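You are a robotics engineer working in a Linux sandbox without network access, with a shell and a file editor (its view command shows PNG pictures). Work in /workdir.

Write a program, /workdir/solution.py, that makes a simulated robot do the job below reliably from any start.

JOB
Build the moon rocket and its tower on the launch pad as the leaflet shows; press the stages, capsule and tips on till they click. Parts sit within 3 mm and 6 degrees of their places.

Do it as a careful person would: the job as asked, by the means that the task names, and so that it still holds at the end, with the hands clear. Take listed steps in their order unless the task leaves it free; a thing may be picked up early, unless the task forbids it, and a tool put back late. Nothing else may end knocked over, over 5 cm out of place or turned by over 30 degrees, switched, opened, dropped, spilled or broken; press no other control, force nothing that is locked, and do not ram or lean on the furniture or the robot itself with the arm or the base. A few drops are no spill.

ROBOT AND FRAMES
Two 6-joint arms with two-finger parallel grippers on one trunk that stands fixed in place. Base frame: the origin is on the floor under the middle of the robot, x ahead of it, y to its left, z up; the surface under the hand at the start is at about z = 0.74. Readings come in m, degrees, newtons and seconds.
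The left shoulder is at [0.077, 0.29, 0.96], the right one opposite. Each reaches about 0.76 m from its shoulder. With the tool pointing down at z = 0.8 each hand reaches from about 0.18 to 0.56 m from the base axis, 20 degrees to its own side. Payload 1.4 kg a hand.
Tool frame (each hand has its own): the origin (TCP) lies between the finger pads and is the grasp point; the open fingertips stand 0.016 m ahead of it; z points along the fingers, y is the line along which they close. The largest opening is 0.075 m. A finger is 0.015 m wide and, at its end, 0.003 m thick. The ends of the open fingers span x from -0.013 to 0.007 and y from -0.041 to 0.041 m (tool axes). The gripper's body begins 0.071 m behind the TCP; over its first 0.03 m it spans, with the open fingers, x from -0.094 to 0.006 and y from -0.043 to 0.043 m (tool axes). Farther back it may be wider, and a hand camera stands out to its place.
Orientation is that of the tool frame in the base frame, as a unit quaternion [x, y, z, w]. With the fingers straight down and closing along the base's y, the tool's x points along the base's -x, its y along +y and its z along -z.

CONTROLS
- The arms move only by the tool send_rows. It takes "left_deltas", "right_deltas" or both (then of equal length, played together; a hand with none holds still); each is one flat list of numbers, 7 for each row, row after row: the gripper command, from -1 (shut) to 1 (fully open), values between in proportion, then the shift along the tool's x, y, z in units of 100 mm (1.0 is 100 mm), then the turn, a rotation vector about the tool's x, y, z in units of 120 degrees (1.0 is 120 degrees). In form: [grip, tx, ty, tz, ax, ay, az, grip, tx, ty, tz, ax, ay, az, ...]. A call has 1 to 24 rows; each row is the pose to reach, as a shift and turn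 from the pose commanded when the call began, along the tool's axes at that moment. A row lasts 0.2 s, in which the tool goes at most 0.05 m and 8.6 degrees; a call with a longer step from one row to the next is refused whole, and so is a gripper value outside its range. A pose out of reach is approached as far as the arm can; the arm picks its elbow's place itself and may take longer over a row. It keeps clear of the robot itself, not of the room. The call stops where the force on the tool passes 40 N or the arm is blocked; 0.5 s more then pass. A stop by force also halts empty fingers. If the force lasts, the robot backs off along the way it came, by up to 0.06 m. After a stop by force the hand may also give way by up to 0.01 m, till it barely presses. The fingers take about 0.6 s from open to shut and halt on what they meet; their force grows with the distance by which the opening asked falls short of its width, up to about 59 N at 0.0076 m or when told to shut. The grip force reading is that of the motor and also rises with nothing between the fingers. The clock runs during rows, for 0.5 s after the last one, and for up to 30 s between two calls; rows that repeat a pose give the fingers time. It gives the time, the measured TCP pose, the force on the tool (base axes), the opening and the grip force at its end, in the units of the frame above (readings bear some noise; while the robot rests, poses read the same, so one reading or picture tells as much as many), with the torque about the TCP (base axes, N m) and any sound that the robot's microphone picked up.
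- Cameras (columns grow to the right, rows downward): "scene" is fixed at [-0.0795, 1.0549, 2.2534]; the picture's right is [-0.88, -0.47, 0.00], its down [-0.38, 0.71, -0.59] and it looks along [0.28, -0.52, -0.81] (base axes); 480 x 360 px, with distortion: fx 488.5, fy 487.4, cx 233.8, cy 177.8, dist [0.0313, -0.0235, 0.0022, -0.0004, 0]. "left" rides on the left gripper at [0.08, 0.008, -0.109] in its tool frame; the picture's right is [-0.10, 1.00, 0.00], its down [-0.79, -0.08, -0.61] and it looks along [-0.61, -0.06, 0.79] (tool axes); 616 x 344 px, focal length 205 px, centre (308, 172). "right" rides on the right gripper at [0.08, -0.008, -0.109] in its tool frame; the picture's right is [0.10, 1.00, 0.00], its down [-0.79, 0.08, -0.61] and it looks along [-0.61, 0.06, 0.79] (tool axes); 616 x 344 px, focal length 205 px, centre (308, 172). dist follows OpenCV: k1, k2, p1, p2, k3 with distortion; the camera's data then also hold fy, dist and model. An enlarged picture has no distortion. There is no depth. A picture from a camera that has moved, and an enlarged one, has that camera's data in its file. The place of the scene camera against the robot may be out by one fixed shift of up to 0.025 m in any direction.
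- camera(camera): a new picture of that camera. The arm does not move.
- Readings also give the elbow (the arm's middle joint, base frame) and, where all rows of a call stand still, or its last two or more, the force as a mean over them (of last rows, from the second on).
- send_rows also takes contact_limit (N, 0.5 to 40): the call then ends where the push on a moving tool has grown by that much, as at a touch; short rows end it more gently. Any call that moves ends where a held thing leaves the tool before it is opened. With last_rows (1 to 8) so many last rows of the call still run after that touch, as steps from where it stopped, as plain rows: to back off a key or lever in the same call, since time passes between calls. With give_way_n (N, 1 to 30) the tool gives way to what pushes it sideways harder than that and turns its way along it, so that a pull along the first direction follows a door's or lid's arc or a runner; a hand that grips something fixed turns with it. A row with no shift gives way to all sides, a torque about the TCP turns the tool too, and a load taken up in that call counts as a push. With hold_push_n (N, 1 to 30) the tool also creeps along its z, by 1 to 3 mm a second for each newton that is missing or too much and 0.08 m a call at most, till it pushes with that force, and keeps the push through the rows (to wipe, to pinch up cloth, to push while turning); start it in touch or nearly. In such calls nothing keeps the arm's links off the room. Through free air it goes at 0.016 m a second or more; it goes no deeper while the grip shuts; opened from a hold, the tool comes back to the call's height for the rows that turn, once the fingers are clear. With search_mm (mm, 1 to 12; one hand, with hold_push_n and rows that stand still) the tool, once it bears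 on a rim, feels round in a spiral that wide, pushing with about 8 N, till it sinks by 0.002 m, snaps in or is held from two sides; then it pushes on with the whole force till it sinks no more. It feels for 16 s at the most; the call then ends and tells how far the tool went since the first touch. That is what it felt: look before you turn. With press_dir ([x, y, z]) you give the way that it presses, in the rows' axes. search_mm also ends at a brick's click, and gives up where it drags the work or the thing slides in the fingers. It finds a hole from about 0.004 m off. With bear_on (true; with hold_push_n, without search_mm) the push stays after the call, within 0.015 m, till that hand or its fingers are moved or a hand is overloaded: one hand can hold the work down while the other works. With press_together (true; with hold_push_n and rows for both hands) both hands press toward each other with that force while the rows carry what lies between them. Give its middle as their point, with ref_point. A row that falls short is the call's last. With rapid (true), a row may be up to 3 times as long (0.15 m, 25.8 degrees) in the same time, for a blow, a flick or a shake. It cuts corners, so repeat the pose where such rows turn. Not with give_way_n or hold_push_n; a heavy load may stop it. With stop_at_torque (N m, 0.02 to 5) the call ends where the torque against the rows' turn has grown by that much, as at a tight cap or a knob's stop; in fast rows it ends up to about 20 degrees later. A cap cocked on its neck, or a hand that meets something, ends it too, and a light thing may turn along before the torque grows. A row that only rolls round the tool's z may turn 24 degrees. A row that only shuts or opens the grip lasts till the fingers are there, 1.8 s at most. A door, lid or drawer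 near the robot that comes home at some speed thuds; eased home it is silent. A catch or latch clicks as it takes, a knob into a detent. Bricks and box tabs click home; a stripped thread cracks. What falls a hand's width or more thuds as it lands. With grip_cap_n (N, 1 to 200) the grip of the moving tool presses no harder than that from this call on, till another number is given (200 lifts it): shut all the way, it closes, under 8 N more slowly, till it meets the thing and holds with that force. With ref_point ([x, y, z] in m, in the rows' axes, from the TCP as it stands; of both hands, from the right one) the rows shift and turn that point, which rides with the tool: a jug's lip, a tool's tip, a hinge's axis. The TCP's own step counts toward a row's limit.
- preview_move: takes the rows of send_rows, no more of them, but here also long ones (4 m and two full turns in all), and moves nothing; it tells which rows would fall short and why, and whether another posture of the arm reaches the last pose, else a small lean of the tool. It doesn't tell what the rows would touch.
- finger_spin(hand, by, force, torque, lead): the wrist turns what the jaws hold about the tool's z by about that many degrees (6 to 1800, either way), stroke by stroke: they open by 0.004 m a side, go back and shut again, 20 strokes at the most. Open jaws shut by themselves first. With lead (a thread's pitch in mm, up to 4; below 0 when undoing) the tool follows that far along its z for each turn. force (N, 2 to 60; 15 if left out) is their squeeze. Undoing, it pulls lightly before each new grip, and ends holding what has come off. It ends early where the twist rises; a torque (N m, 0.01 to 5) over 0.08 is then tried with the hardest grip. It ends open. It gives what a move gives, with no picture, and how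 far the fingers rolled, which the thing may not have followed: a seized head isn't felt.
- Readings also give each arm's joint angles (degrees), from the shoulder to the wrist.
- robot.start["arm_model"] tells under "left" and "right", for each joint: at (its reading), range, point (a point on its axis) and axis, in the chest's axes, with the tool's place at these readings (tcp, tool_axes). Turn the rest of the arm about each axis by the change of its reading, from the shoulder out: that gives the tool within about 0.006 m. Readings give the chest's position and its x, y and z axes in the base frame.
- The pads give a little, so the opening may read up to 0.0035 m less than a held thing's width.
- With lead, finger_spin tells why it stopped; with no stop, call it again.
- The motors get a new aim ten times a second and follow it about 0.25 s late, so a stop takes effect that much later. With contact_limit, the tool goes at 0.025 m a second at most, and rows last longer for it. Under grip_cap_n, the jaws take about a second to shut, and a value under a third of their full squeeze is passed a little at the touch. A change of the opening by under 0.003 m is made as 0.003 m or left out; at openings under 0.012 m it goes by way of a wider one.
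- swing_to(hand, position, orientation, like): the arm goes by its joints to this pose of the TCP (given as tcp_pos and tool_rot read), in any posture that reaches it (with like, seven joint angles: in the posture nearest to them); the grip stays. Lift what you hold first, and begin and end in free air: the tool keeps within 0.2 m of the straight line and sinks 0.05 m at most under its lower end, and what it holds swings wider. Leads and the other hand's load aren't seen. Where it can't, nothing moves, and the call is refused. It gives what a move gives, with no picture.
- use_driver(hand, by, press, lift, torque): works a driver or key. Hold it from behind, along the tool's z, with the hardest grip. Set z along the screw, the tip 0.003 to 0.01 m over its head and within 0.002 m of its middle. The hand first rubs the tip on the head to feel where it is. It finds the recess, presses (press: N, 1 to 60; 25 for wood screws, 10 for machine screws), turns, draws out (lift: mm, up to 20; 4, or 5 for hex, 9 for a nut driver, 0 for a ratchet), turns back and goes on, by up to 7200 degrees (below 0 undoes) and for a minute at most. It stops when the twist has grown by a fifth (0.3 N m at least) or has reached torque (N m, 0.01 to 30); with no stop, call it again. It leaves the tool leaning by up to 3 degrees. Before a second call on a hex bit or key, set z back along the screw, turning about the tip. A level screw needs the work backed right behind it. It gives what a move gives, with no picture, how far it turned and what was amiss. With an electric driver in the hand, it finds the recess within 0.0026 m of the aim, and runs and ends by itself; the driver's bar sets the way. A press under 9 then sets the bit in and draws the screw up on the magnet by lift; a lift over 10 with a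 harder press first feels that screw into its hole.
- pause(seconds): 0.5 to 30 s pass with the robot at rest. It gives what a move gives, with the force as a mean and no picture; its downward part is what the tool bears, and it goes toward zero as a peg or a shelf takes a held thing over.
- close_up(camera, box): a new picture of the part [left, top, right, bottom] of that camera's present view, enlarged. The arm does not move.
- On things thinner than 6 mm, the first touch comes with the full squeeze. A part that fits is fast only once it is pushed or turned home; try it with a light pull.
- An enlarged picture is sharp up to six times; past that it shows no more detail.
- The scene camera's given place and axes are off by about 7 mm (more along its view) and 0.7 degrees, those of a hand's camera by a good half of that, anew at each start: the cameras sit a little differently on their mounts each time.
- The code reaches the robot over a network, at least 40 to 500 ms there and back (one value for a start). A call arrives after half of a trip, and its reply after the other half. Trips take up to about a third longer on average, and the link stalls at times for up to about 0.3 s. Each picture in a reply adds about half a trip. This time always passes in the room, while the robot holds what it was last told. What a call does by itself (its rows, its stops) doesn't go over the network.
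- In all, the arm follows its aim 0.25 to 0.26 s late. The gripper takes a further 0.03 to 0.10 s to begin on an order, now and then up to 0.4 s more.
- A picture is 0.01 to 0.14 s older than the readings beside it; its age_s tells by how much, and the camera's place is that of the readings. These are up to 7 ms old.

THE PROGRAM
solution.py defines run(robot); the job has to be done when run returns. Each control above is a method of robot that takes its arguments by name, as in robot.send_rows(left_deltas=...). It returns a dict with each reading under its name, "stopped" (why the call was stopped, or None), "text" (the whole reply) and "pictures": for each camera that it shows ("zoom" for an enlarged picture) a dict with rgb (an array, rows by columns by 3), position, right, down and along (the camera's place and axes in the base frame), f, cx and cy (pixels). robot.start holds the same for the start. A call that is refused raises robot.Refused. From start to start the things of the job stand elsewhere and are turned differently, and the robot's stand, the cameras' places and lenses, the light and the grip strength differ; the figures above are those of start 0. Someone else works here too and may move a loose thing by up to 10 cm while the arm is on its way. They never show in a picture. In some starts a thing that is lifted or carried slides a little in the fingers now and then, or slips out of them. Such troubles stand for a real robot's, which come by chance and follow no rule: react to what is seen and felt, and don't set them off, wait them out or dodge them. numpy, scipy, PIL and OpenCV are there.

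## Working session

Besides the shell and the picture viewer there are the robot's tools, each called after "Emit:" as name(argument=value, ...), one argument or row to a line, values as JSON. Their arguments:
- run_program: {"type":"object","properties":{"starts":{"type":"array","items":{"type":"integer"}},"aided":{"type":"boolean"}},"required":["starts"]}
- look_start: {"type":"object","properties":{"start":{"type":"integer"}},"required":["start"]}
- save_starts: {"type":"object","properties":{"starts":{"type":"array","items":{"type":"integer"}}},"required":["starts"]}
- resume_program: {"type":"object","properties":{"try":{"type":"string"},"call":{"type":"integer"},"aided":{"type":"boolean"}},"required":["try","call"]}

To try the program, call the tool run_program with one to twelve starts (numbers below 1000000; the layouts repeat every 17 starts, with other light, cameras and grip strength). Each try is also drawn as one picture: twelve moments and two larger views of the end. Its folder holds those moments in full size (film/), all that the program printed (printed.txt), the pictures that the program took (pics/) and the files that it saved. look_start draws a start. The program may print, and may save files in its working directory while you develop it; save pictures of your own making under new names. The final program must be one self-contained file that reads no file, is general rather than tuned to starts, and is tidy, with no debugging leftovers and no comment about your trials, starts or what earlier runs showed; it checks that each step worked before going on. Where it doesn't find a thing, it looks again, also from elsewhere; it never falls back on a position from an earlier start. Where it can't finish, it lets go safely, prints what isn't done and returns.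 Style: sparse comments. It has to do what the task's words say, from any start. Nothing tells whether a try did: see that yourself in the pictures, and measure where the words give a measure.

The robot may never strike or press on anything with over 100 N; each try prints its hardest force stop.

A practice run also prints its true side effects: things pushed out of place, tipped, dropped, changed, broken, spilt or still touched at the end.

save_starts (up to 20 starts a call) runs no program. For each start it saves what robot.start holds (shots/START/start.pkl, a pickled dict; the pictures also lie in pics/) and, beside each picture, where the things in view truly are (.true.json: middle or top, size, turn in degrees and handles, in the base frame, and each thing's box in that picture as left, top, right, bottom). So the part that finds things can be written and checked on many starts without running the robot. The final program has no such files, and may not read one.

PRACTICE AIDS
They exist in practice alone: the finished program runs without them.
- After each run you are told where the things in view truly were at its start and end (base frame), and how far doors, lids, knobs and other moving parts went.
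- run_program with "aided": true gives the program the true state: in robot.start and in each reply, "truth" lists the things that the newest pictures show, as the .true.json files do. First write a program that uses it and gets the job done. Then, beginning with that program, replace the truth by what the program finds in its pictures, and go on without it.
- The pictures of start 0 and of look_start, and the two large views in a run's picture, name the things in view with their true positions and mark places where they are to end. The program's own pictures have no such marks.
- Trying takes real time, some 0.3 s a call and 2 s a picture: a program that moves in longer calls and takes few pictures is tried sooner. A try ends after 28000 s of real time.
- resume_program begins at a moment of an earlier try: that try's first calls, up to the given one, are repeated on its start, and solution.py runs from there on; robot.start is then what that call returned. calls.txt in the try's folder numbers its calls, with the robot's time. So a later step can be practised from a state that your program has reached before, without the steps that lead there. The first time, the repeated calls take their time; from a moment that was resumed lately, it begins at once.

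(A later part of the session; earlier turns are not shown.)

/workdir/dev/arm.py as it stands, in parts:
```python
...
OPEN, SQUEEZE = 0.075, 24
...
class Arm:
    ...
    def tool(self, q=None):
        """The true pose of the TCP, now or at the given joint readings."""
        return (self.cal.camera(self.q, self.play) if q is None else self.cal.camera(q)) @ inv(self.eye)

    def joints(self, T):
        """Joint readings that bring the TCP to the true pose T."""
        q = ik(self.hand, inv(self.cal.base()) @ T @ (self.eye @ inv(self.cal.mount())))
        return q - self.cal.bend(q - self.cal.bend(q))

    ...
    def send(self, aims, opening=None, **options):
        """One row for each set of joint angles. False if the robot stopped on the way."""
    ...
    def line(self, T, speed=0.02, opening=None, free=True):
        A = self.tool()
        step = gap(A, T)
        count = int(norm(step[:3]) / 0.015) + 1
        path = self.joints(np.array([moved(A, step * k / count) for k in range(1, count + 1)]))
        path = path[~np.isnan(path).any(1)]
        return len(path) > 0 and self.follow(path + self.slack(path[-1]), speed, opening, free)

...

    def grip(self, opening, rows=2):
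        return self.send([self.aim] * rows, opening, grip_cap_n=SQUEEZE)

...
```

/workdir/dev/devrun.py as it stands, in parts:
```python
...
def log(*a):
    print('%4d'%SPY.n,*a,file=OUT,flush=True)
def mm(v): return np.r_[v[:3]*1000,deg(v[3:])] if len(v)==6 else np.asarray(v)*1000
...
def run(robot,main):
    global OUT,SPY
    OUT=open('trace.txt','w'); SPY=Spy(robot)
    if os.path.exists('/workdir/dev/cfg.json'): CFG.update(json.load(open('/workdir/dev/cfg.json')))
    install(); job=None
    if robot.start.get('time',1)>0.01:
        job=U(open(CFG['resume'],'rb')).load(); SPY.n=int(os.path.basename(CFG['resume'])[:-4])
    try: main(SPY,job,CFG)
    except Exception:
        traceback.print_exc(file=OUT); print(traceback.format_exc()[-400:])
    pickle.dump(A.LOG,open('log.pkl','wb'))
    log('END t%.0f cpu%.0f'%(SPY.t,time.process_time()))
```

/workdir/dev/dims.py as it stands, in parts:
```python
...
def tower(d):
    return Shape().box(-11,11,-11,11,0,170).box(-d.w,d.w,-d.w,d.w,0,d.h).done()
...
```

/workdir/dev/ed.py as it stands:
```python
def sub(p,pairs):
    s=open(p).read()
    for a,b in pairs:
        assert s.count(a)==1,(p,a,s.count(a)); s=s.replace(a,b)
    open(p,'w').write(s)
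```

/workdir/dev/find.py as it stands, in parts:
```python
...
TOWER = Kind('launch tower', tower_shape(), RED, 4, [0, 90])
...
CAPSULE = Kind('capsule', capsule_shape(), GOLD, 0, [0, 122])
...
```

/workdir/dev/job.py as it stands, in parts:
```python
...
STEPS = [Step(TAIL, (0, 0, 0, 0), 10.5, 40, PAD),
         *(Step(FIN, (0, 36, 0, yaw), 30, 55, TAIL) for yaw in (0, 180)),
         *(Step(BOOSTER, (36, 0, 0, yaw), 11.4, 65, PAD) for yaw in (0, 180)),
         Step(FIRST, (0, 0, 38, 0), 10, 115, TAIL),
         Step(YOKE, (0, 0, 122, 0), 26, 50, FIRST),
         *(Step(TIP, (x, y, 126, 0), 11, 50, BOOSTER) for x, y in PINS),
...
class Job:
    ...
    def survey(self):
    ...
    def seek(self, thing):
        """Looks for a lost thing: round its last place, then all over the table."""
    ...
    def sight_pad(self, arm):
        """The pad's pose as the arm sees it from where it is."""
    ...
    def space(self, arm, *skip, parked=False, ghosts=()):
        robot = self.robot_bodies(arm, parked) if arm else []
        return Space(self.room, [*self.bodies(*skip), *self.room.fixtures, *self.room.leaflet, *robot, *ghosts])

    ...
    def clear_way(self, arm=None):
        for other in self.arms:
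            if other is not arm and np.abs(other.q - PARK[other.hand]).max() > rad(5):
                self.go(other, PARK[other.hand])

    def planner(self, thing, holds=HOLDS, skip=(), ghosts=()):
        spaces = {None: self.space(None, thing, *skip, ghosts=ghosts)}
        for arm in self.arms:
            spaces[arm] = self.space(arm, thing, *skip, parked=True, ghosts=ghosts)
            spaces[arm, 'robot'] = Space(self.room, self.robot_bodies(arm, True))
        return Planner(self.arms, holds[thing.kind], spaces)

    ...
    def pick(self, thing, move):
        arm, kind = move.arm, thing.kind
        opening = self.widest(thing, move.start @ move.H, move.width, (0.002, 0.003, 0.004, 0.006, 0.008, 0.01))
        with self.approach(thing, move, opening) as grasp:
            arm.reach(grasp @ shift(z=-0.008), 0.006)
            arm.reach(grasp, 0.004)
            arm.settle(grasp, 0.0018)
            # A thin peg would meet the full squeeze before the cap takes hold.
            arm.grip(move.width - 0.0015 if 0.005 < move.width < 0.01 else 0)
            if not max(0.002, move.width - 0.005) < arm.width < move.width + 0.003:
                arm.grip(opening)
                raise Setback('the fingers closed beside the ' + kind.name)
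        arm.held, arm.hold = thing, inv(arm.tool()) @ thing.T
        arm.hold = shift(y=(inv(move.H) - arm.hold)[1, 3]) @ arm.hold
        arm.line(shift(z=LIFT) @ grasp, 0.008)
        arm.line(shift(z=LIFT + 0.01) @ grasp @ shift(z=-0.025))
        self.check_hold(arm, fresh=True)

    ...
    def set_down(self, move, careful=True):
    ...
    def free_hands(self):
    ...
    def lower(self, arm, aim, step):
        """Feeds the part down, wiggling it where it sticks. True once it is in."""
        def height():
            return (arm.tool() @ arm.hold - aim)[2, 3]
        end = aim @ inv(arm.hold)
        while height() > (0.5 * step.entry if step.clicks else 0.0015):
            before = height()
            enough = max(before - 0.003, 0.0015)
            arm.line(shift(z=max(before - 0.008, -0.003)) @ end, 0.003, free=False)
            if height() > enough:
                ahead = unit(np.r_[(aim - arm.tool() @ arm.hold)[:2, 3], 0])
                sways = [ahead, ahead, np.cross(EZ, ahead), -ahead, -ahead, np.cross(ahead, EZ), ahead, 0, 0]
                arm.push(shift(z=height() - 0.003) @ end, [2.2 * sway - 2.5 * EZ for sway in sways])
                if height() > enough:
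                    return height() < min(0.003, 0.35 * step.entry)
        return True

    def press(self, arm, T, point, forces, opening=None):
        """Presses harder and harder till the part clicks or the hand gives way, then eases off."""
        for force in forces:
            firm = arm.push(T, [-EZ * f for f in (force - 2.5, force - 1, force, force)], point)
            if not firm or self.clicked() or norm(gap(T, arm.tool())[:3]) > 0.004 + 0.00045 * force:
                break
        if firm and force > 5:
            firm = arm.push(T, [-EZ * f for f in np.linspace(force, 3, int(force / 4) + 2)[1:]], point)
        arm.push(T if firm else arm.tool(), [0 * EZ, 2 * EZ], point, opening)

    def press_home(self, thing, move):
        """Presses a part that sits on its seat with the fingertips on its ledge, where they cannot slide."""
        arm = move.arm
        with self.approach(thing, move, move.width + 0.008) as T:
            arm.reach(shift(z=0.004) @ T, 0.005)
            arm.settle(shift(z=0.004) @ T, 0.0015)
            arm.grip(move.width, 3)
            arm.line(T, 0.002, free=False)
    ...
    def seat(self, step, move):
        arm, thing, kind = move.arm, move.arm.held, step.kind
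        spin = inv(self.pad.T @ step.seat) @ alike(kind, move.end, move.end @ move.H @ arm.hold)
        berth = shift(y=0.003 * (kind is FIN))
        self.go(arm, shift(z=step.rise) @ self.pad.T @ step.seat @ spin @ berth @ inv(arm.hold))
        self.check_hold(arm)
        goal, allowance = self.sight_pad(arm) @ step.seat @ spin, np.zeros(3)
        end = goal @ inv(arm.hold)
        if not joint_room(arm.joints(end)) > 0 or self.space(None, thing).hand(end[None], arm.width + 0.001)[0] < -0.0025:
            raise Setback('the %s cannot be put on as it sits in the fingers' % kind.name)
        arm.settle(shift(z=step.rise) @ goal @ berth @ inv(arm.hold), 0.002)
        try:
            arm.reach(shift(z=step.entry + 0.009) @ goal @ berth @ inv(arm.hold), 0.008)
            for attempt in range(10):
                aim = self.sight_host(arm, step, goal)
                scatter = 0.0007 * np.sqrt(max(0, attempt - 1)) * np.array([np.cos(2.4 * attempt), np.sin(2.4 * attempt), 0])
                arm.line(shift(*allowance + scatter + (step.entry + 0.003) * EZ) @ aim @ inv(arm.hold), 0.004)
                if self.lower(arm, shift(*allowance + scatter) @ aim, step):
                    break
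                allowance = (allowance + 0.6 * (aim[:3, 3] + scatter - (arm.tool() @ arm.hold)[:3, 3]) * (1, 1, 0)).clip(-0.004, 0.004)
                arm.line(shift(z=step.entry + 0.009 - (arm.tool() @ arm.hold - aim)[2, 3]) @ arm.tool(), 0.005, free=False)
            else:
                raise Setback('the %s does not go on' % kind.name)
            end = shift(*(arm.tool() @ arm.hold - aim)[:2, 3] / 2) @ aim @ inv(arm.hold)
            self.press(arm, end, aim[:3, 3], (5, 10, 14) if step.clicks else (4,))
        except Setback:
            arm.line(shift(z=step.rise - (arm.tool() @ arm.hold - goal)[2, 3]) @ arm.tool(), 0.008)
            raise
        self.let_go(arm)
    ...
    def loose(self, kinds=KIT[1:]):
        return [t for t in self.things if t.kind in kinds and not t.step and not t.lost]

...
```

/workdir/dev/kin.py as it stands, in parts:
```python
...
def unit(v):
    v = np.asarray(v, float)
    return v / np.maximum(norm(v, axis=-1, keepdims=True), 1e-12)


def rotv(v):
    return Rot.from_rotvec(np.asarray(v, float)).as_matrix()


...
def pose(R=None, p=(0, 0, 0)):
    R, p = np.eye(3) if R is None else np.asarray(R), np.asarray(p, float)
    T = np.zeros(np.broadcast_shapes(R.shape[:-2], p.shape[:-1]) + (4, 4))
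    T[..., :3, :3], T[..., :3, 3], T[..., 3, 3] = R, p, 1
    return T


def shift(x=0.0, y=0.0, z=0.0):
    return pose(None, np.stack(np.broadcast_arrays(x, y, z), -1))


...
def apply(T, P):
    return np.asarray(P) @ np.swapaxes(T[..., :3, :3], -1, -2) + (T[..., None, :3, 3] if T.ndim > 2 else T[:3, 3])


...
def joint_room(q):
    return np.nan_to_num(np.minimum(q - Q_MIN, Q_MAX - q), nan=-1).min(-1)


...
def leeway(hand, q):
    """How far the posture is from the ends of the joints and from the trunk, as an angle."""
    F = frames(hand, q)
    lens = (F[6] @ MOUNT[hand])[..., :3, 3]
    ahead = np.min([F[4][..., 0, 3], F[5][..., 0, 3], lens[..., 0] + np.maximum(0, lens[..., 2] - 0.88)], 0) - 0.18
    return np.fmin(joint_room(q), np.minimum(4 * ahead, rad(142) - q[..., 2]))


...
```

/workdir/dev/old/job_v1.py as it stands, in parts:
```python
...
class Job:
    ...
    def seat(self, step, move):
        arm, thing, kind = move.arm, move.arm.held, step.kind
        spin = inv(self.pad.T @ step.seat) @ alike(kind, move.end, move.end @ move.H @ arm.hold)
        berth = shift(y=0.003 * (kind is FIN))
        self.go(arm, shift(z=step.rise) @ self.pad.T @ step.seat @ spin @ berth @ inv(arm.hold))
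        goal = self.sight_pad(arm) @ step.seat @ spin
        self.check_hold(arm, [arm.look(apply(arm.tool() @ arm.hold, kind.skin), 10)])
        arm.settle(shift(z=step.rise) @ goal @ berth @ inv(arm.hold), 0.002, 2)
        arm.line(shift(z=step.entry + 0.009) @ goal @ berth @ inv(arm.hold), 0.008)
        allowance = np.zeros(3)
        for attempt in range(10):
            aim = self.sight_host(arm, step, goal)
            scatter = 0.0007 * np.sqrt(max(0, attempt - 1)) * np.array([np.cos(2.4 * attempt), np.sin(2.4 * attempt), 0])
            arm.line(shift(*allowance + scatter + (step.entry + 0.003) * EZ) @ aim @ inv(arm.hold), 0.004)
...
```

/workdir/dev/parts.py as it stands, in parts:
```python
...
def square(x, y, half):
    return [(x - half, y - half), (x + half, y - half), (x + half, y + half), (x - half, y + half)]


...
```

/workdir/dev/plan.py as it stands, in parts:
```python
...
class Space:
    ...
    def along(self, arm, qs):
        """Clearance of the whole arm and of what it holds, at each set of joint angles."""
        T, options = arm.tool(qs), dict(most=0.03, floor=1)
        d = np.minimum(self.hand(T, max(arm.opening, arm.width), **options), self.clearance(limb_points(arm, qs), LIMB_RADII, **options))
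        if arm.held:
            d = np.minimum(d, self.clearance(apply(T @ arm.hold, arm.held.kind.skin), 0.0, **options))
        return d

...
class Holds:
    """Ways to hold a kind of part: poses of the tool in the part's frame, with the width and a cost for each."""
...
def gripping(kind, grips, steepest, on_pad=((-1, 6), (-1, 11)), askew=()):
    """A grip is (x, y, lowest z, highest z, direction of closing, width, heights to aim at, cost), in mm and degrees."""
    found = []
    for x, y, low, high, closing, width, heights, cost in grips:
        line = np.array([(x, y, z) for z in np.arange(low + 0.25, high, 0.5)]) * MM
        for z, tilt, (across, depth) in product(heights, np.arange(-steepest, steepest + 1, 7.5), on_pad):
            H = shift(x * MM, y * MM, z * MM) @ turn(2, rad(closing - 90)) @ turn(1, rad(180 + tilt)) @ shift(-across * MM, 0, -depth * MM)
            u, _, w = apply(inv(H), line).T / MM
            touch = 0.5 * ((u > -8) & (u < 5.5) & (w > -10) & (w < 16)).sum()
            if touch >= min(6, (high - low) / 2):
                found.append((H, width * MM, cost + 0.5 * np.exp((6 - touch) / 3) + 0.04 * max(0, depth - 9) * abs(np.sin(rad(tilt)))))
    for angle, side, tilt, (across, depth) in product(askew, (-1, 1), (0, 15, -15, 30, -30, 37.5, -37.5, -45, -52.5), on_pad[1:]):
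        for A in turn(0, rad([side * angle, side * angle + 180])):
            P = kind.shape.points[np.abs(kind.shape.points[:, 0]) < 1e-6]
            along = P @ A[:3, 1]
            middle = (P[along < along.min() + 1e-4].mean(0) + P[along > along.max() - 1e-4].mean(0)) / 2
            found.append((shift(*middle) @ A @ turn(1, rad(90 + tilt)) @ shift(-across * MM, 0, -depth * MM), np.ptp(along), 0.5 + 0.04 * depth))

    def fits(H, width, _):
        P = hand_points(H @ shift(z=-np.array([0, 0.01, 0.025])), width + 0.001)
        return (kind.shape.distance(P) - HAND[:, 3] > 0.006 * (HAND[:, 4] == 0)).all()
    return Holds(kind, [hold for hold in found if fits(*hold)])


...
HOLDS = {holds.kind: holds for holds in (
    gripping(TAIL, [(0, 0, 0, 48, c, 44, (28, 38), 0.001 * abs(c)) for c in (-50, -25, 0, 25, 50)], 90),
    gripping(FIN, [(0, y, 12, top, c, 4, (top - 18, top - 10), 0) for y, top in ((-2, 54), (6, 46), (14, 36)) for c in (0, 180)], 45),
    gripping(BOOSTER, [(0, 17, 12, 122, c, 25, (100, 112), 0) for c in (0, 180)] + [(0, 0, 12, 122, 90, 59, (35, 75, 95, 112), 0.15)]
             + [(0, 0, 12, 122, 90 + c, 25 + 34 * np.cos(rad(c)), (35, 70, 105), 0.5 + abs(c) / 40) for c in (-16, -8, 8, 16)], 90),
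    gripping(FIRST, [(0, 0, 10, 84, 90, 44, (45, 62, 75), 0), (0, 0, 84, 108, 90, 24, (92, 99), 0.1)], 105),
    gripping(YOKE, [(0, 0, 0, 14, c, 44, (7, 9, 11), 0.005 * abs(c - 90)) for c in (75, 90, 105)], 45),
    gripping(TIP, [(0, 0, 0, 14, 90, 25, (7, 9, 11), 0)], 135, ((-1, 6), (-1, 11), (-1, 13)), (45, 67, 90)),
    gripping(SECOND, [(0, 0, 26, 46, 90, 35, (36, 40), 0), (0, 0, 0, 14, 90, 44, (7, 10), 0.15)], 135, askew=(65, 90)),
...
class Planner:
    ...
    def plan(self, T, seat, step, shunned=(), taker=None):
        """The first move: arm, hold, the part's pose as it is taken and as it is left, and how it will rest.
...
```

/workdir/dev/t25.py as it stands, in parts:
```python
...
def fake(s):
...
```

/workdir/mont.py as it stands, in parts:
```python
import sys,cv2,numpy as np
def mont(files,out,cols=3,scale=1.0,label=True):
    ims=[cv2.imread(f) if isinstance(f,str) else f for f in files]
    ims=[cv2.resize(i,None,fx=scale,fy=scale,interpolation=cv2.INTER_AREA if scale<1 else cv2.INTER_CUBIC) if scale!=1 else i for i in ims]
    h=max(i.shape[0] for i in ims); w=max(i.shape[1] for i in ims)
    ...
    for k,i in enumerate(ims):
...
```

```bash
cd /workdir/dev; mkdir -p old5; cp *.py old5/; cat > /tmp/e1.py <<'E'
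import sys; sys.path.insert(0,'/workdir/dev')
from ed import sub
sub('plan.py',[("(-1, 13)), (45, 67, 90)),","(-1, 13)), (67, 90)),"),
 ("for z, tilt, (across, depth) in product(heights, np.arange(-steepest, steepest + 1, 7.5), on_pad):",
  "for z, tilt, (across, depth) in product(heights, np.r_[np.arange(-steepest, steepest + 1, 7.5), -48.5], on_pad):")])
sub('arm.py',[("""    def grip(self, opening, rows=2):
        return self.send([self.aim] * rows, opening, grip_cap_n=SQUEEZE)""","""    def grip(self, opening, rows=2, squeeze=SQUEEZE):
        return self.send([self.aim] * rows, opening, grip_cap_n=squeeze)""")])
sub('job.py',[("""            # A thin peg would meet the full squeeze before the cap takes hold.
            arm.grip(move.width - 0.0015 if 0.005 < move.width < 0.01 else 0)
""","""            # A firm grip on a thin peg would turn into the full squeeze.
            arm.grip(0, squeeze=6 if 0.005 < move.width < 0.01 else SQUEEZE)
"""),
("""            if height() > enough:
                ahead =""","""            if height() > enough:
                if step.kind is TOWER and height() > 0.6 * step.entry:
                    return False
                ahead ="""),
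("""                    return height() < min(0.003, 0.35 * step.entry)
        return True
""","""                    return height() < min(0.003, 0.35 * step.entry)
        return norm((arm.tool() @ arm.hold - aim)[:2, 3]) < 0.01

    def tuck(self, arm, aim, step):
        \"\"\"Leads a square foot into its socket corner first, so that the walls guide it.\"\"\"
        def tipped(corner):
            point = apply(aim, corner)
            return shift(*point) @ pose(rotv(rad(13) * unit(np.cross(EZ, point - aim[:3, 3])))) @ shift(*-point) @ aim

        def room(corner):
            q = arm.joints(shift(z=step.entry) @ tipped(corner) @ inv(arm.hold))
            if not joint_room(q) > 0:
                return -1
            return min(self.space(arm, arm.held, self.pad).along(arm, q[None])[0] / 0.015, leeway(arm.hand, q) / rad(10), (q[2] - rad(25)) / rad(30))
        corner = max(np.array([(*p, 0) for p in square(0, 0, 0.011)]), key=room)
        out = unit(aim[:3, :3] @ corner)
        if room(corner) > 0.15:
            for T, ahead, above in ((tipped(corner), -0.005, 0.004), (tipped(corner), -0.005, -0.0025), (tipped(corner), 0.005, -0.0035), (aim, 0.003, -0.006)):
                arm.line(shift(*ahead * out + (step.entry + above) * EZ) @ T @ inv(arm.hold), 0.006 if T is aim or above > 0 else 0.003, free=above > 0)
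"""),
("goal, allowance = self.sight_pad(arm) @ step.seat @ spin, np.zeros(3)","goal = self.sight_pad(arm) @ step.seat @ spin"),
("""                arm.line(shift(*allowance + scatter + (step.entry + 0.003) * EZ) @ aim @ inv(arm.hold), 0.004)
                if self.lower(arm, shift(*allowance + scatter) @ aim, step):
                    break
                allowance = (allowance + 0.6 * (aim[:3, 3] + scatter - (arm.tool() @ arm.hold)[:3, 3]) * (1, 1, 0)).clip(-0.004, 0.004)
""","""                arm.line(shift(*scatter + (step.entry + 0.003) * EZ) @ aim @ inv(arm.hold), 0.004)
                if kind is TOWER and attempt % 2:
                    self.tuck(arm, shift(*scatter) @ aim, step)
                if self.lower(arm, shift(*scatter) @ aim, step):
                    break
""")])
E
python3 /tmp/e1.py; cat > sol_exp.py <<'E'
import sys
sys.path.insert(0,'/workdir/dev')
import devrun, job as J
from job import *
from devrun import log,mm
class Out(Exception): pass
def main(robot,job,cfg):
    job=Job(robot); job.survey(); rng=np.random.default_rng(int(abs(robot.start['left_tcp_pos'][0])*1e5))
    job.step=STEPS[-3]
    cap=job.loose([CAPSULE])[0]; full=HOLDS[CAPSULE]
    peg=Holds(CAPSULE,[h for h in zip(full.H,full.width,full.cost) if h[1]<0.01])
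    for k in range(4 if cap.T[2,2]>0.99 else 0):
        try:
            pl=job.planner(cap,{CAPSULE:peg}); m=pl.plan(cap.T,job.pad.T@STEPS[-3].seat,STEPS[-3],(),pl)
            if not m: print('no peg plan'); break
            job.clear_way(m.arm); job.pick(cap,m); w=m.arm.width; job.set_down(m); print('peg ok %.1f'%(w*1000))
        except Setback as e:
            print(e); job.free_hands()
            if cap.lost: job.seek(cap)
        except Impasse as e:
            print(e)
            for a in job.arms: a.held=None; a.robot.send_rows(**{a.hand+'_deltas':[1,0,0,0,0,0,0]*3}); a.opening=OPEN
            break
    step=job.step=STEPS[-1]; tower=job.loose([TOWER])[0]; shunned=[]; res=[]
    host=Job.sight_host
    def test(job,arm,step,goal):
        for k in range(6):
            aim=host(job,arm,step,goal)
            if k%2==0: err=shift(*rng.normal(0,0.0012,2))
            aim=err@aim
            arm.line(shift(z=step.entry+0.003)@aim@inv(arm.hold),0.004)
            if k%2: job.tuck(arm,aim,step)
            ok=job.lower(arm,aim,step); res.append('%s%d'%('pt'[k%2],ok)); log('TEST',res[-1],mm(err[:2,3]))
            arm.line(shift(z=step.entry+0.009-(arm.tool()@arm.hold-aim)[2,3])@arm.tool(),0.005,free=False)
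        Job.sight_host=host
        return host(job,arm,step,goal)
    for k in range(2):
        tower.step=None
        try:
            m=job.planner(tower).plan(tower.T,job.pad.T@step.seat,step,shunned); shunned+=[m,m]
            job.clear_way(m.arm); job.pick(tower,m)
            Job.sight_host=test
            job.seat(step,m) if m.rest is None else job.set_down(m)
        except Setback as e:
            print(e); job.free_hands()
    print(*res)
def run(robot): devrun.run(robot,main)
E
cp sol_exp.py ../solution.py; echo '{"keep":1}' > cfg.json; python3 - <<'E'
from t25 import *
for s in range(17):
    job=fake(s); c=job.loose([CAPSULE])[0]; print(s,c.T[:3,3]*1000,round(c.T[2,2]),'pad',job.pad.T[:2,3]*1000,round(deg(np.arctan2(job.pad.T[1,0],job.pad.T[0,0]))))
E
```

```text
0 [ 519. -130.  748.] 1 pad [573. 174.] 3
1 [260. 166. 748.] 1 pad [420. 150.] -90
2 [ 352. -187.  748.] 1 pad [470. 100.] -90
3 [ 488. -282.  748.] 1 pad [475.  71.] 171
4 [ 289. -408.  745.] 1 pad [404.  12.] -12
5 [322. 103. 748.] 1 pad [514. 142.] 164
6 [241. -58. 745.] 1 pad [473. 132.] -88
7 [ 675. -145.  746.] 1 pad [473. 181.] 0
8 [ 557. -242.  748.] 1 pad [482.  76.] -3
9 [611. -68. 748.] 1 pad [508. 178.] 173
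10 [ 585. -197.  748.] 1 pad [404. 108.] -14
11 [ 437. -134.  748.] 1 pad [486. 153.] -92
12 [637. 110. 748.] 1 pad [490. 190.] -7
13 [697.  24. 748.] 1 pad [465. 194.] -175
14 [ 311. -135.  748.] 1 pad [420. 200.] -90
15 [ 600. -250.  748.] 1 pad [392.  22.] 169
16 [ 557. -360.  745.] 1 pad [545.  84.] -143
```

Emit:
run_program(
  starts=[1,11,13],
  aided=true,
)

```text
start 1: the program ran to its end; ended at 401 s after 267 calls; force stops 0; side effects: rk capsule broken; picture: runs/035_start1/film.png
truly, at the start (base frame, m): launch pad middle [0.422, 0.15, 0.764], turned -90.0 degrees; tail unit middle [0.308, 0.283, 0.772], turned -93.0 degrees; tail fin middle [0.322, 0.41, 0.775], turned -90.0 degrees; short booster pair middle [0.399, 0.34, 0.816], turned 21.0 degrees; tail fin middle [0.322, 0.485, 0.775], turned -90.0 degrees; short booster pair middle [0.494, 0.415, 0.816], turned -11.0 degrees; booster yoke middle [0.275, 0.059, 0.755], turned 142.0 degrees; launch tower middle [0.512, -0.025, 0.833], turned -90.0 degrees; first stage middle [0.404, 0.459, 0.77], turned -170.0 degrees; red booster tip middle [0.535, 0.029, 0.759], turned -7.0 degrees; red booster tip middle [0.462, -0.108, 0.759], turned 142.0 degrees; red booster tip middle [0.528, 0.127, 0.759], turned -120.0 degrees; red booster tip middle [0.275, -0.105, 0.759], turned 153.0 degrees; second stage middle [0.511, -0.233, 0.768], turned -35.0 degrees; crew capsule middle [0.262, 0.166, 0.765], turned -108.0 degrees; nose spike middle [0.324, -0.085, 0.755], turned -27.0 degrees
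truly, at the end (base frame, m): launch pad middle [0.422, 0.15, 0.764], turned -90.0 degrees; tail unit middle [0.308, 0.283, 0.772], turned -93.0 degrees; tail fin middle [0.322, 0.41, 0.775], turned -90.0 degrees; short booster pair middle [0.399, 0.34, 0.816], turned 21.0 degrees; tail fin middle [0.322, 0.485, 0.775], turned -90.0 degrees; short booster pair middle [0.494, 0.415, 0.816], turned -11.0 degrees; booster yoke middle [0.275, 0.059, 0.755], turned 142.0 degrees; launch tower middle [0.472, 0.072, 0.851], turned -90.0 degrees; first stage middle [0.404, 0.459, 0.77], turned -170.0 degrees; red booster tip middle [0.535, 0.029, 0.759], turned -7.0 degrees; red booster tip middle [0.462, -0.108, 0.759], turned 142.0 degrees; red booster tip middle [0.528, 0.127, 0.759], turned -120.0 degrees; red booster tip middle [0.275, -0.105, 0.759], turned 153.0 degrees; second stage middle [0.511, -0.233, 0.768], turned -35.0 degrees; crew capsule middle [-8.61, 25.347, -59.983], turned -109.0 degrees; nose spike middle [0.324, -0.085, 0.755], turned -27.0 degrees
something has broken
p1 t1 p1 t0 p1 t1 p1 t1 p1 t1 p1 t1

start 11: the program ran to its end; ended at 618 s after 385 calls; force stops 0; side effects: none; picture: runs/035_start11/film.png
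truly, at the start (base frame, m): launch pad middle [0.488, 0.153, 0.764], turned -91.0 degrees; tail unit middle [0.336, 0.255, 0.772], turned -133.0 degrees; tail fin middle [0.372, 0.36, 0.775], turned -90.0 degrees; short booster pair middle [0.557, 0.307, 0.816], turned 23.0 degrees; tail fin middle [0.372, 0.435, 0.775], turned -90.0 degrees; short booster pair middle [0.416, 0.512, 0.808], turned 89.0 degrees; booster yoke middle [0.318, 0.04, 0.755], turned -149.0 degrees; launch tower middle [0.562, -0.075, 0.833], turned -90.0 degrees; first stage middle [0.505, 0.484, 0.77], turned -77.0 degrees; red booster tip middle [0.331, -0.087, 0.759], turned -137.0 degrees; red booster tip middle [0.356, -0.147, 0.759], turned 80.0 degrees; red booster tip middle [0.455, -0.282, 0.759], turned -12.0 degrees; red booster tip middle [0.573, -0.142, 0.759], turned 110.0 degrees; second stage middle [0.522, -0.212, 0.768], turned 139.0 degrees; crew capsule middle [0.439, -0.134, 0.765], turned 169.0 degrees; nose spike middle [0.512, -0.094, 0.755], turned 16.0 degrees
truly, at the end (base frame, m): launch pad middle [0.488, 0.153, 0.764], turned -91.0 degrees; tail unit middle [0.336, 0.255, 0.772], turned -133.0 degrees; tail fin middle [0.372, 0.36, 0.775], turned -90.0 degrees; short booster pair middle [0.557, 0.307, 0.816], turned 23.0 degrees; tail fin middle [0.372, 0.435, 0.775], turned -90.0 degrees; short booster pair middle [0.416, 0.512, 0.808], turned 89.0 degrees; booster yoke middle [0.318, 0.04, 0.755], turned -149.0 degrees; launch tower middle [0.536, 0.074, 0.851], turned -91.0 degrees; first stage middle [0.505, 0.484, 0.77], turned -77.0 degrees; red booster tip middle [0.331, -0.087, 0.759], turned -137.0 degrees; red booster tip middle [0.356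, -0.147, 0.759], turned 80.0 degrees; red booster tip middle [0.455, -0.282, 0.759], turned -12.0 degrees; red booster tip middle [0.573, -0.142, 0.759], turned 110.0 degrees; second stage middle [0.522, -0.212, 0.768], turned 139.0 degrees; crew capsule middle [0.422, -0.09, 0.765], turned -180.0 degrees; nose spike middle [0.512, -0.094, 0.755], turned 16.0 degrees
peg ok 6.2
peg ok 6.2
peg ok 6.2
peg ok 6.2
p1 t0 p0 t0 p1 t0 p0 t1 p1 t1 p1 t1

start 13: the program ran to its end; ended at 388 s after 277 calls; force stops 0; side effects: rk capsule broken; picture: runs/035_start13/film.png
truly, at the start (base frame, m): launch pad middle [0.474, 0.193, 0.763], turned -175.0 degrees; tail unit middle [0.475, 0.348, 0.772], turned -124.0 degrees; tail fin middle [0.48, 0.399, 0.775], turned -90.0 degrees; short booster pair middle [0.566, 0.322, 0.816], turned -17.0 degrees; tail fin middle [0.48, 0.474, 0.775], turned -90.0 degrees; short booster pair middle [0.636, 0.424, 0.816], turned 56.0 degrees; booster yoke middle [0.447, -0.081, 0.755], turned -5.0 degrees; launch tower middle [0.669, -0.036, 0.833], turned -90.0 degrees; first stage middle [0.634, 0.482, 0.77], turned -90.0 degrees; red booster tip middle [0.486, -0.241, 0.759], turned -86.0 degrees; red booster tip middle [0.716, -0.149, 0.759], turned 67.0 degrees; red booster tip middle [0.58, 0.029, 0.759], turned 95.0 degrees; red booster tip middle [0.396, -0.178, 0.753], turned -153.0 degrees; second stage middle [0.43, -0.276, 0.763], turned -66.0 degrees; crew capsule middle [0.707, 0.023, 0.765], turned -11.0 degrees; nose spike middle [0.698, -0.102, 0.755], turned 37.0 degrees
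truly, at the end (base frame, m): launch pad middle [0.474, 0.193, 0.763], turned -175.0 degrees; tail unit middle [0.475, 0.348, 0.772], turned -124.0 degrees; tail fin middle [0.48, 0.399, 0.775], turned -90.0 degrees; short booster pair middle [0.566, 0.322, 0.816], turned -17.0 degrees; tail fin middle [0.48, 0.474, 0.775], turned -90.0 degrees; short booster pair middle [0.636, 0.424, 0.816], turned 56.0 degrees; booster yoke middle [0.447, -0.081, 0.755], turned -5.0 degrees; launch tower middle [0.4, 0.136, 0.849], turned 5.0 degrees; first stage middle [0.634, 0.482, 0.77], turned -90.0 degrees; red booster tip middle [0.486, -0.241, 0.759], turned -86.0 degrees; red booster tip middle [0.716, -0.149, 0.759], turned 67.0 degrees; red booster tip middle [0.58, 0.028, 0.759], turned 95.0 degrees; red booster tip middle [0.395, -0.178, 0.753], turned -156.0 degrees; second stage middle [0.428, -0.277, 0.763], turned -81.0 degrees; crew capsule middle [-8.46, 25.347, -59.983], turned 32.0 degrees; nose spike middle [0.698, -0.102, 0.755], turned 37.0 degrees
peg ok 5.9
something has broken
p1 t0 p1 t0 p1 t1 p1 t1 p1 t1 p1 t1
```

```bash
cd /workdir/runs; for s in 1 13; do grep -v '    true ' 035_start$s/trace.txt | grep -B9 -m1 crash | cut -c1-170; echo; done; grep -v '    true ' 035_start11/trace.txt | grep -E 'grip' | head -4;  grep -v '    true ' 035_start11/trace.txt | awk '/PLAN.*tower/{f=1} f' | cut -c1-170 | head -120
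```

```text
  77   go left [-40.  17. 120.  48.  -1.  16.]
  79   cal n7 [ 0.8 -0.7 -0.2 -0.1  0.   0. ]
  80   fit measure capsule sc 0.79 n 144 d [-0.1  0.3 -0.2  0.6  0.2 -0.1] sd [0.1 0.1 0.5] true [ 1.9 -0.2  0. ] y-108.0 t0
  81   line err [ 0.5  0.3 -0.3 -0.2  0.3  0.2] F [-0.2 -0.1  1.2] w 27.4
  83   fit measure capsule sc 0.80 n 143 d [ 0.5  0.3 -0.1  0.1 -0.2 -0. ] sd [0.1 0.1 0.4] true [ 1.4 -0.4  0.1] y-108.0 t0
  84   line err [-0.   0.9 -0.2  0.2  0.1  0. ] F [ 0.7 -0.2 -0.2] w 27.4
  85   line err [-1.9  0.2  0.5  0.1  0.1 -0.4] F [-0.5  0.4  0.1] w 27.4
  86   line err [ 2.1  0.3  0.2  0.  -0.2  0.2] F [-1.6  0.8  1.8] w 27.4
  86   settle err [ 2.1  0.3  0.2  0.  -0.2  0.2] F [-1.6  0.8  1.8] w 27.4
  87    !! None ['heard: crash']

 102 PLAN t122 cpu18 capsule [482.1  30.  748. ] left cost 8.4 w7 tilt -15->-15 rest [430.  30. 748.] 0 H[-2.7  0.  45.3]
 103   go left [-34.  49.  65.  48.  -3.  -5.]
 105   cal n9 [-0.2 -0.1  0.2  0.   0.  -0. ]
 106   fit measure capsule sc 0.84 n 138 d [ 0.1  0.4 -0.5 -0.2 -0.1  0. ] sd [0.2 0.2 0.4] true [ 8.9 -1.4  0.5] y32.0 t0
 107   line err [ 1.2  1.3  0.8 -0.4 -0.1  0.2] F [-0.8  0.1  1. ] w 26.9
 109   fit measure capsule sc 0.85 n 134 d [-0.  -0.5  0.1 -0.   0.1 -0. ] sd [0.2 0.1 0.3] true [ 8.9 -0.8  0.4] y32.0 t0
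 110   line err [ 0.4  0.2  0.7 -0.  -0.2  0. ] F [-2.9  1.8  0.3] w 26.9
 111   line err [ 0.2 -1.2  0.2 -0.2 -0.1 -0.1] F [-2.1  0.5  0.1] w 26.9
 111   settle err [ 0.2 -1.2  0.2 -0.2 -0.1 -0.1] F [-2.1  0.5  0.1] w 26.9
 112    !! None ['heard: crash']

  87   grip 0.0 -> 6.2 f 8.2
  99   grip 20.2 -> 20.2 f 0.1
 110   grip 0.0 -> 6.2 f 8.1
 121   grip 20.2 -> 20.2 f 0.1
 167 PLAN t244 cpu30 launch tower [561.4 -74.2 748. ] right cost 2.4 w22 tilt -48->-48 seat H[ -5.2   0.  118.2]
 168   go right [32. 28. 98.  9. 22. 17.]
 170   cal n15 [ 0.2  0.2  0.   0.  -0.   0. ]
 171   fit measure launch tower sc 0.84 n 172 d [-0.2 -0.3 -0.3 -0.   0.1  0.3] sd [1.6 1.2 0.4] true [ 0.7 -0.5  0.3] y-90.0 t0
 172   line err [-2.3 -0.1 -1.4 -0.2  0.5 -0.3] F [-3.4 -1.   1. ] w 42.3
 174   fit measure launch tower sc 0.81 n 178 d [-0.1 -0.1 -0.3 -0.   0.4 -0. ] sd [1.  0.6 0.4] true [ 0.9 -0.4  0.7] y-90.0 t0
 175   line err [-0.8 -0.6  0.2  0.1  0.1  0.1] F [-1.4 -0.5 -0.3] w 42.3
 176   line err [ 0.  -1.2 -0.6  0.1  0.1  0. ] F [-1.9 -0.9 -0.5] w 42.3
 176   settle err [ 0.  -1.2 -0.6  0.1  0.1  0. ] F [-1.9 -0.9 -0.5] w 42.3
 177   grip 0.0 -> 21.4 f 21.3
 178   line err [ 0.7 -0.6 -2.6  0.2 -0.1  0. ] F [-0.6 -0.5 -0.9] w 21.4
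 179   line err [ 0.7  2.2 -0.   0.3  0.   0. ] F [ 1.9  1.1 -0.2] w 21.4
 181   fit check_hold launch tower sc 0.85 n 104 d [ 1.6 -0.2  0.   0.4 -2.1  0.5] sd [1.1 0.3 1.5] true [-1.1  0.  -0. ] y-85.0 t0
 181 seat
 182   go right [46. 59. 36. 49. 34. 35.]
 184   fit check_hold launch tower sc 0.88 n 105 d [ 0.8  0.  -0.   0.   0.1 -0.2] sd [1.1 0.3 1.5] true [-1.8 -0.5  0.8] y-92.0 t2
 185   cal n15 [0. 0. 0. 0. 0. 0.]
 185   fit sight_pad group sc 0.84 n 116 d [ 2.3  3.2  0.2  0.   0.1 -0.2] sd [1.2 1.2 1.3] 
 185   settle err [-2.2 -4.3 -0.2 -0.1  0.2  0.5] F [-1.5 -1.7 -0.6] w 21.4
 186   line err [-1.  -0.4  1.  -0.  -0.  -0.1] F [-0.3 -0.5  0.1] w 21.4
 188   fit check_hold launch tower sc 0.87 n 105 d [ 0.7 -0.  -0.  -0.   0.6 -0.1] sd [1.1 0.3 1.5] true [-1.7 -0.4  0.2] y-92.0 t1
 188   fit sight_host launch pad sc 0.80 n 191 d [ 0.1  0.1 -0.  -0.1  0.1  0. ] sd [0.5 0.6 0.4] true [-0.5 -3.4  1.4] y-91.0 t0
 189   line err [ 0.   1.  -0.3  0.   0.  -0.2] F [ 1.6  2.7 -0.2] w 21.4
 190   line err [ 1.8 -0.7  4.8  0.2 -0.5 -0.2] F [0.1 1.7 1.1] w 21.4
 191   line err [ 1.9 -0.3  1.4  0.1 -0.4 -0.2] F [0.8 0.4 0.3] w 21.4
 192   line err [ 2.2 -0.2  3.3  0.1 -0.6 -0.2] F [-1.7 -2.   1. ] w 21.4
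 193   line err [ 2.1 -0.2  3.8  0.  -0.7 -0.3] F [-1.2 -1.7  0.8] w 21.4
 193 LOWER launch tower True [ 3.5 -0.2  0.9  0.  -0.7 -0.3]
 193 TEST p1 [-1.2 -1.9]
 194   line err [ 0.7 -0.5 -8.1 -0.1  0.4  0. ] F [-1.8 -1.  -1.8] w 21.4
 196   fit check_hold launch tower sc 0.84 n 104 d [ 0.6 -0.  -0.  -0.1  0.9 -0.1] sd [1.1 0.3 1.5] true [-1.9 -0.4  0. ] y-92.0 t1
 196   fit sight_host launch pad sc 0.77 n 201 d [ 0.6  1.   0.2  0.1 -0.1  0.1] sd [0.5 0.5 0.4] true [-1.1 -4.3  1.1] y-91.0 t0
 197   line err [ 0.7 -0.5 -1.3  0.3 -0.  -0. ] F [2.7 2.3 0.7] w 21.4
 198   line err [-0.9 -0.5 -1.9 -0.8  0.3 -0.1] F [1.7 1.7 0.4] w 21.4
 199   line err [ 0.5  0.4  2.1  0.2 -0.2 -0.1] F [-1.2  0.9  0.4] w 21.4
 200   line err [ 2.8  3.1  5.   1.1 -1.1  0.1] F [2.  2.  0.7] w 21.4
 201   line err [ 2.4  2.6  7.6  1.3 -1.   0. ] F [-2.7 -2.7  0.1] w 21.4
 202   line err [ 1.2  1.6  8.3  0.9 -0.8  0.1] F [-0.6 -0.6  2. ] w 21.4
 202 LOWER launch tower False [ 2.9  3.4 15.6  0.9 -0.8  0.1]
 202 TEST t0 [-1.2 -1.9]
 203   line err [-0.6 -1.4 -3.7 -0.3  0.5 -0. ] F [0.6 1.  0.2] w 21.4
 205   fit check_hold launch tower sc 0.84 n 105 d [ 0.8 -0.  -0.  -0.1  0.9 -0. ] sd [1.1 0.3 1.5] true [-2.3 -0.2  0.9] y-92.0 t1
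 205   fit sight_host launch pad sc 0.79 n 196 d [ 0.7  0.6  0.1  0.  -0.   0. ] sd [0.5 0.6 0.4] true [-1.2 -3.9  1.2] y-91.0 t0
 206   line err [-0.4 -0.8 -0.2 -0.3  0.1  0. ] F [-1.6 -3.2 -1.1] w 21.4
 207   line err [-0.8 -1.2  6.3  0.  -0.1 -0. ] F [1.1 0.2 0. ] w 21.4
 207 LOWER launch tower False [-0.5 -1.2 14.6  0.  -0.1 -0. ]
 207 TEST p0 [1.2 0.1]
 208   line err [-1.  -1.1 -6.3 -0.3  0.4  0. ] F [-1.4 -1.8 -1.2] w 21.4
 210   fit check_hold launch tower sc 0.85 n 105 d [ 0.7 -0.  -0.  -0.2  0.6 -0.1] sd [1.1 0.3 1.5] true [-2.1 -0.   3.2] y-92.0 t2
 210   fit sight_host launch pad sc 0.75 n 199 d [-1.2 -0.4 -0.4 -0.2  0.3 -0.1] sd [0.5 0.5 0.4] true [ 0.7 -2.9  1.7] y-91.0 t0
 211   line err [-0.3 -0.3 -0.4 -0.1  0.2  0. ] F [-2.1 -1.8 -1. ] w 21.4
 212   line err [-0.7 -0.7 -2.  -0.   0.6 -0. ] F [1.5 0.9 0.5] w 21.4
 213   line err [-0.3  0.5  2.7  0.   0.2  0. ] F [ 0.1 -0.4  1.9] w 21.4
 214   line err [ 2.7  2.1  5.8  0.4 -1.1  0. ] F [ 3.   3.1 -0.1] w 21.4
 215   line err [ 2.6  1.2  8.2  1.1 -1.  -0.1] F [-1.3 -2.3  0.2] w 21.4
 216   line err [ 1.3  1.1  8.4  0.8 -0.6 -0. ] F [-2.  -3.  -1.1] w 21.4
 216 LOWER launch tower False [ 2.6  2.7 16.2  0.8 -0.6 -0. ]
 216 TEST t0 [1.2 0.1]
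 217   line err [-1.  -1.7 -2.9 -0.4  0.3  0.1] F [0.5 0.3 0. ] w 21.4
 219   fit check_hold launch tower sc 0.84 n 105 d [ 0.8 -0.  -0.  -0.2  0.7 -0.1] sd [1.1 0.3 1.5] true [-1.9 -0.3  1.3] y-92.0 t1
 219   fit sight_host launch pad sc 0.79 n 194 d [ 0.5  0.3  0.  -0.   0.   0. ] sd [0.5 0.5 0.4] true [-1.  -3.6  1.3] y-91.0 t0
 220   line err [-0.5  0.1 -0.7 -0.1  0.1  0.1] F [ 1.5  1.6 -0.5] w 21.4
 221   line err [ 1.3 -0.9  4.   0.1 -0.5 -0.3] F [ 2.2  2.1 -0.7] w 21.4
 222   line err [ 1.1 -0.5 -0.3 -0.  -0.5 -0.1] F [1.5 0.8 0.5] w 21.4
 223   line err [ 1.3 -0.3  4.6  0.  -0.5 -0.1] F [-0.2 -1.5  1.8] w 21.4
 224   push err [ 1.9 -0.7  2.4  0.  -0.7 -0.3] F [-1.5 -2.2  1.8] w 21.4 [ 0.   0.  -2.5]
 224 LOWER launch tower True [ 3.3 -0.6  1.1  0.  -0.7 -0.3]
 224 TEST p1 [-0.6 -1.9]
 225   line err [ 0.1 -0.6 -1.1 -0.2  0.2  0.1] F [-1.2 -1.1 -0.1] w 21.4
 227   fit check_hold launch tower sc 0.86 n 104 d [ 0.4 -0.  -0.  -0.2  1.   0. ] sd [1.1 0.3 1.5] true [-1.8 -0.7  1.2] y-92.0 t2
 227   fit sight_host launch pad sc 0.81 n 183 d [-0.1  0.6  0.   0.   0.   0. ] sd [0.5 0.6 0.4] true [-0.3 -3.9  1.3] y-91.0 t0
 228   line err [-0.5 -0.6 -1.1 -0.2  0.1 -0. ] F [2.7 3.1 0.5] w 21.4
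 229   line err [ 0.4 -0.1 -1.9 -0.3  0.4 -0.1] F [ 1.8  2.3 -0.1] w 21.4
 230   line err [ 0.7  0.1  1.9  0.  -0.1 -0.1] F [0.2 0.9 1.7] w 21.4
 231   line err [ 2.3  2.3  5.9  0.9 -0.9  0. ] F [1.2 1.3 0.2] w 21.4
 232   line err [ 2.8  1.9  7.9  1.2 -1.1  0.1] F [-2.4 -1.9  0.4] w 21.4
 233   line err [ 1.9  0.8  7.8  0.9 -1.  -0.3] F [-1.2 -1.   1.4] w 21.4
 233 LOWER launch tower False [ 4.   2.7 15.5  0.9 -1.  -0.3]
 233 TEST t0 [-0.6 -1.9]
 234   line err [-0.9 -0.6 -2.6 -0.2  0.4  0.1] F [-2.2 -2.3 -1.2] w 21.4
 236   fit check_hold launch tower sc 0.86 n 104 d [ 0.5 -0.  -0.  -0.1  1.4  0. ] sd [1.1 0.3 1.5] true [-2.6 -0.1  0.7] y-92.0 t2
 236   fit sight_host launch pad sc 0.80 n 189 d [0.5 0.4 0.  0.  0.  0. ] sd [0.5 0.6 0.4] true [-1.  -3.7  1.3] y-91.0 t0
 237   line err [-1.2  0.1 -0.3 -0.2  0.1  0.1] F [-2.6 -3.  -0.7] w 21.4
 238   line err [ 1.4  1.4  7.5  0.7 -0.7 -0.1] F [1.8 2.  0.7] w 21.4
 238 LOWER launch tower False [ 2.8  2.9 15.8  0.7 -0.7 -0.1]
 239   line err [-0.7 -1.2 -4.8 -0.3  0.4 -0. ] F [-2.1 -1.  -0.6] w 21.4
 241   fit check_hold launch tower sc 0.83 n 104 d [ 0.6 -0.1 -0.  -0.1  1.3  0.1] sd [1.1 0.3 1.5] true [-2.4  0.4  0.7] y-92.0 t2
 241   fit sight_host launch pad sc 0.81 n 189 d [0.7 0.5 0.  0.  0.  0. ] sd [0.5 0.5 0.4] true [-1.2 -3.8  1.3] y-91.0 t0
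 242   line err [-0.6 -0.4  0.9 -0.1 -0.1  0. ] F [-0.6 -1.9 -0.7] w 21.4
 243   line err [-0.8 -0.6 -1.5 -0.3  0.4 -0. ] F [ 3.2  3.4 -0.9] w 21.4
 244   line err [ 0.3 -1.2  1.9 -0.4  0.1  0. ] F [0.3 0.  0.5] w 21.4
 245   line err [ 3.4  2.4  5.1  0.7 -0.7 -0.1] F [ 2.2  0.9 -0.5] w 21.4
 246   line err [ 2.8  1.3  7.7  0.8 -1.  -0. ] F [-2.8 -2.7 -0.1] w 21.4
 247   line err [ 1.2  1.1  8.4  0.6 -0.6  0.1] F [-0.8 -1.5  0.8] w 21.4
 247 LOWER launch tower False [ 2.4  2.3 15.7  0.6 -0.6  0.1]
 248   line err [-0.8 -0.4 -1.7 -0.2  0.5  0.1] F [-2.8 -2.9 -0.9] w 21.4
 250   fit check_hold launch tower sc 0.86 n 104 d [ 0.6 -0.  -0.  -0.1  1.3  0. ] sd [1.1 0.3 1.5] true [-2.  -0.3  0.6] y-92.0 t2
 250   fit sight_host launch pad sc 0.83 n 185 d [ 0.5  0.3 -0.  -0.1  0.   0.1] sd [0.4 0.6 0.4] true [-0.9 -3.6  1.3] y-91.0 t0
 251   line err [ 0.5  1.1 -0.3  0.1 -0.3  0.2] F [2.3 1.6 2.2] w 21.4
 252   line err [ 1.4  1.6  7.3  0.5 -0.5 -0.1] F [1.1 3.  1.9] w 21.4
 252 LOWER launch tower False [ 2.4  2.6 15.6  0.5 -0.5 -0.1]
 253   line err [-0.3 -0.4 -2.1 -0.2  0.3  0. ] F [-1.1 -1.   0. ] w 21.4
 255   fit check_hold launch tower sc 0.84 n 105 d [ 0.5 -0.1 -0.  -0.1  1.5  0. ] sd [1.1 0.3 1.5] true [-2.8  0.3  1. ] y-92.0 t2
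 255   fit sight_host launch pad sc 0.82 n 187 d [ 0.3  0.6 -0.  -0.   0.1  0. ] sd [0.4 0.6 0.4] true [-0.8 -3.9  1.3] y-91.0 t0
 256   line err [-0.6 -1.3 -1.5 -0.2  0.2 -0.1] F [-3.4 -2.6  1. ] w 21.4
 257   line err [-1.  -0.9 -1.6 -1.   0.4 -0.1] F [ 1.   2.6 -0.8] w 21.4
 258   line err [ 0.5  0.7  2.4  0.1 -0.1  0.1] F [-0.7 -0.1  2.5] w 21.4
 259   line err [ 2.8  2.6  5.8  0.9 -0.8 -0.1] F [1.8 2.8 1.3] w 21.4
 260   line err [ 2.2  1.7  7.8  0.8 -1.   0.1] F [-3.9 -3.8 -0.1] w 21.4
 261   line err [ 1.4  2.2  8.6  0.7 -0.5 -0.1] F [1.9 1.2 2.4] w 21.4
 261 LOWER launch tower False [ 2.5  3.6 16.1  0.7 -0.5 -0.1]
 262   line err [-1.3 -0.8 -3.9 -0.2  0.5  0.2] F [-1.9 -2.6 -1.5] w 21.4
 264   fit check_hold launch tower sc 0.84 n 104 d [ 0.5 -0.1 -0.  -0.1  1.3  0. ] sd [1.1 0.3 1.5] true [-1.9  0.1  0.9] y-92.0 t2
 264   fit sight_host launch pad sc 0.82 n 189 d [ 0.7  0.8 -0.  -0.   0.   0. ] sd [0.4 0.5 0.3] true [-1.2 -4.1  1.3] y-91.0 t0
 265   line err [ 0.3  0.  -0.5 -0.1  0.1 -0.1] F [2.2 0.7 0.5] w 21.4
 266   line err [-0.3 -0.3  7.6 -0.1 -0.3  0.1] F [4.2 2.9 2.3] w 21.4
 266 LOWER launch tower False [ 0.2 -0.5 15.7 -0.1 -0.3  0.1]
 267   line err [-0.6 -0.3 -3.8 -0.2  0.4  0.1] F [-1.9 -1.6 -0.5] w 21.4
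 269   fit check_hold launch tower sc 0.83 n 104 d [ 0.5 -0.  -0.  -0.1  1.4 -0. ] sd [1.1 0.3 1.5] true [-2.5  0.3  0.8] y-92.0 t3
 269   fit sight_host launch pad sc 0.78 n 203 d [ 1.   0.5  0.  -0.   0.  -0. ] sd [0.4 0.5 0.3] true [-1.5 -3.8  1.3] y-91.0 t0
```

```bash
cd /workdir; for s in 1 11 13; do grep -E 'PLAN.*tower|LOWER|SETBACK' runs/035_start$s/trace.txt | awk '/PLAN/{print; next} {printf "%s:%s ", $1, $5}' | cut -c1-700; echo; done; cd runs; python3 ../mont.py ../pics/a.png 3 1 035_start11/ov/0181_check*.jpg 035_start11/ov/0188_check*.jpg 035_start11/ov/0188_sight_host*.jpg 035_start11/ov/0264_check*.jpg $(ls 035_start1/ov/*check_hold_launch*.jpg | sed -n '3p;16p') $(ls 035_start13/ov/*check_hold_launch*.jpg | sed -n '3p;16p') $(ls 035_start11/ov/*check_hold_launch*.jpg | tail -1)
```

```text
  89 PLAN t118 cpu24 launch tower [510.4 -25.3 748. ] left cost 1.3 w22 tilt -30->-30 seat H[ -3.9   0.  119.7]
117:True 127:True 134:True 143:False 150:True 161:True 168:True  174 PLAN t249 cpu25 launch tower [472.4  72.1 766.1] right cost 1.7 w22 tilt -38->-38 seat H[ -4.4   0.  119.2]
201:True 211:True 218:True 228:True 235:True 245:True 251:False 261:True 

 167 PLAN t244 cpu30 launch tower [561.4 -74.2 748. ] right cost 2.4 w22 tilt -48->-48 seat H[ -5.2   0.  118.2]
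193:True 202:False 207:False 216:False 224:True 233:False 238:False 247:False 252:False 261:False 266:False 275:False 280:False 289:False 298:True  304 PLAN t481 cpu32 launch tower [535.9  74.5 763.5] left cost 1.2 w22 tilt -30->-30 seat H[ -3.9   0.  119.7]
330:False 340:True 347:True 357:True 363:True 373:True 379:True 

 114 PLAN t140 cpu18 launch tower [660.4 -34.8 748. ] right cost 2.6 w22 tilt -52->-52 seat H[ -5.4   0.  117.9]
141:True 150:False 157:True 167:False 174:True 184:True 192:True  198 PLAN t268 cpu20 launch tower [392.1 139.1 764.2] left cost 1.1 w22 tilt -16->-16 seat H[ -2.5   0.  120.5]
224:True 233:True 240:True 249:True 256:True 265:True 271:True 
```

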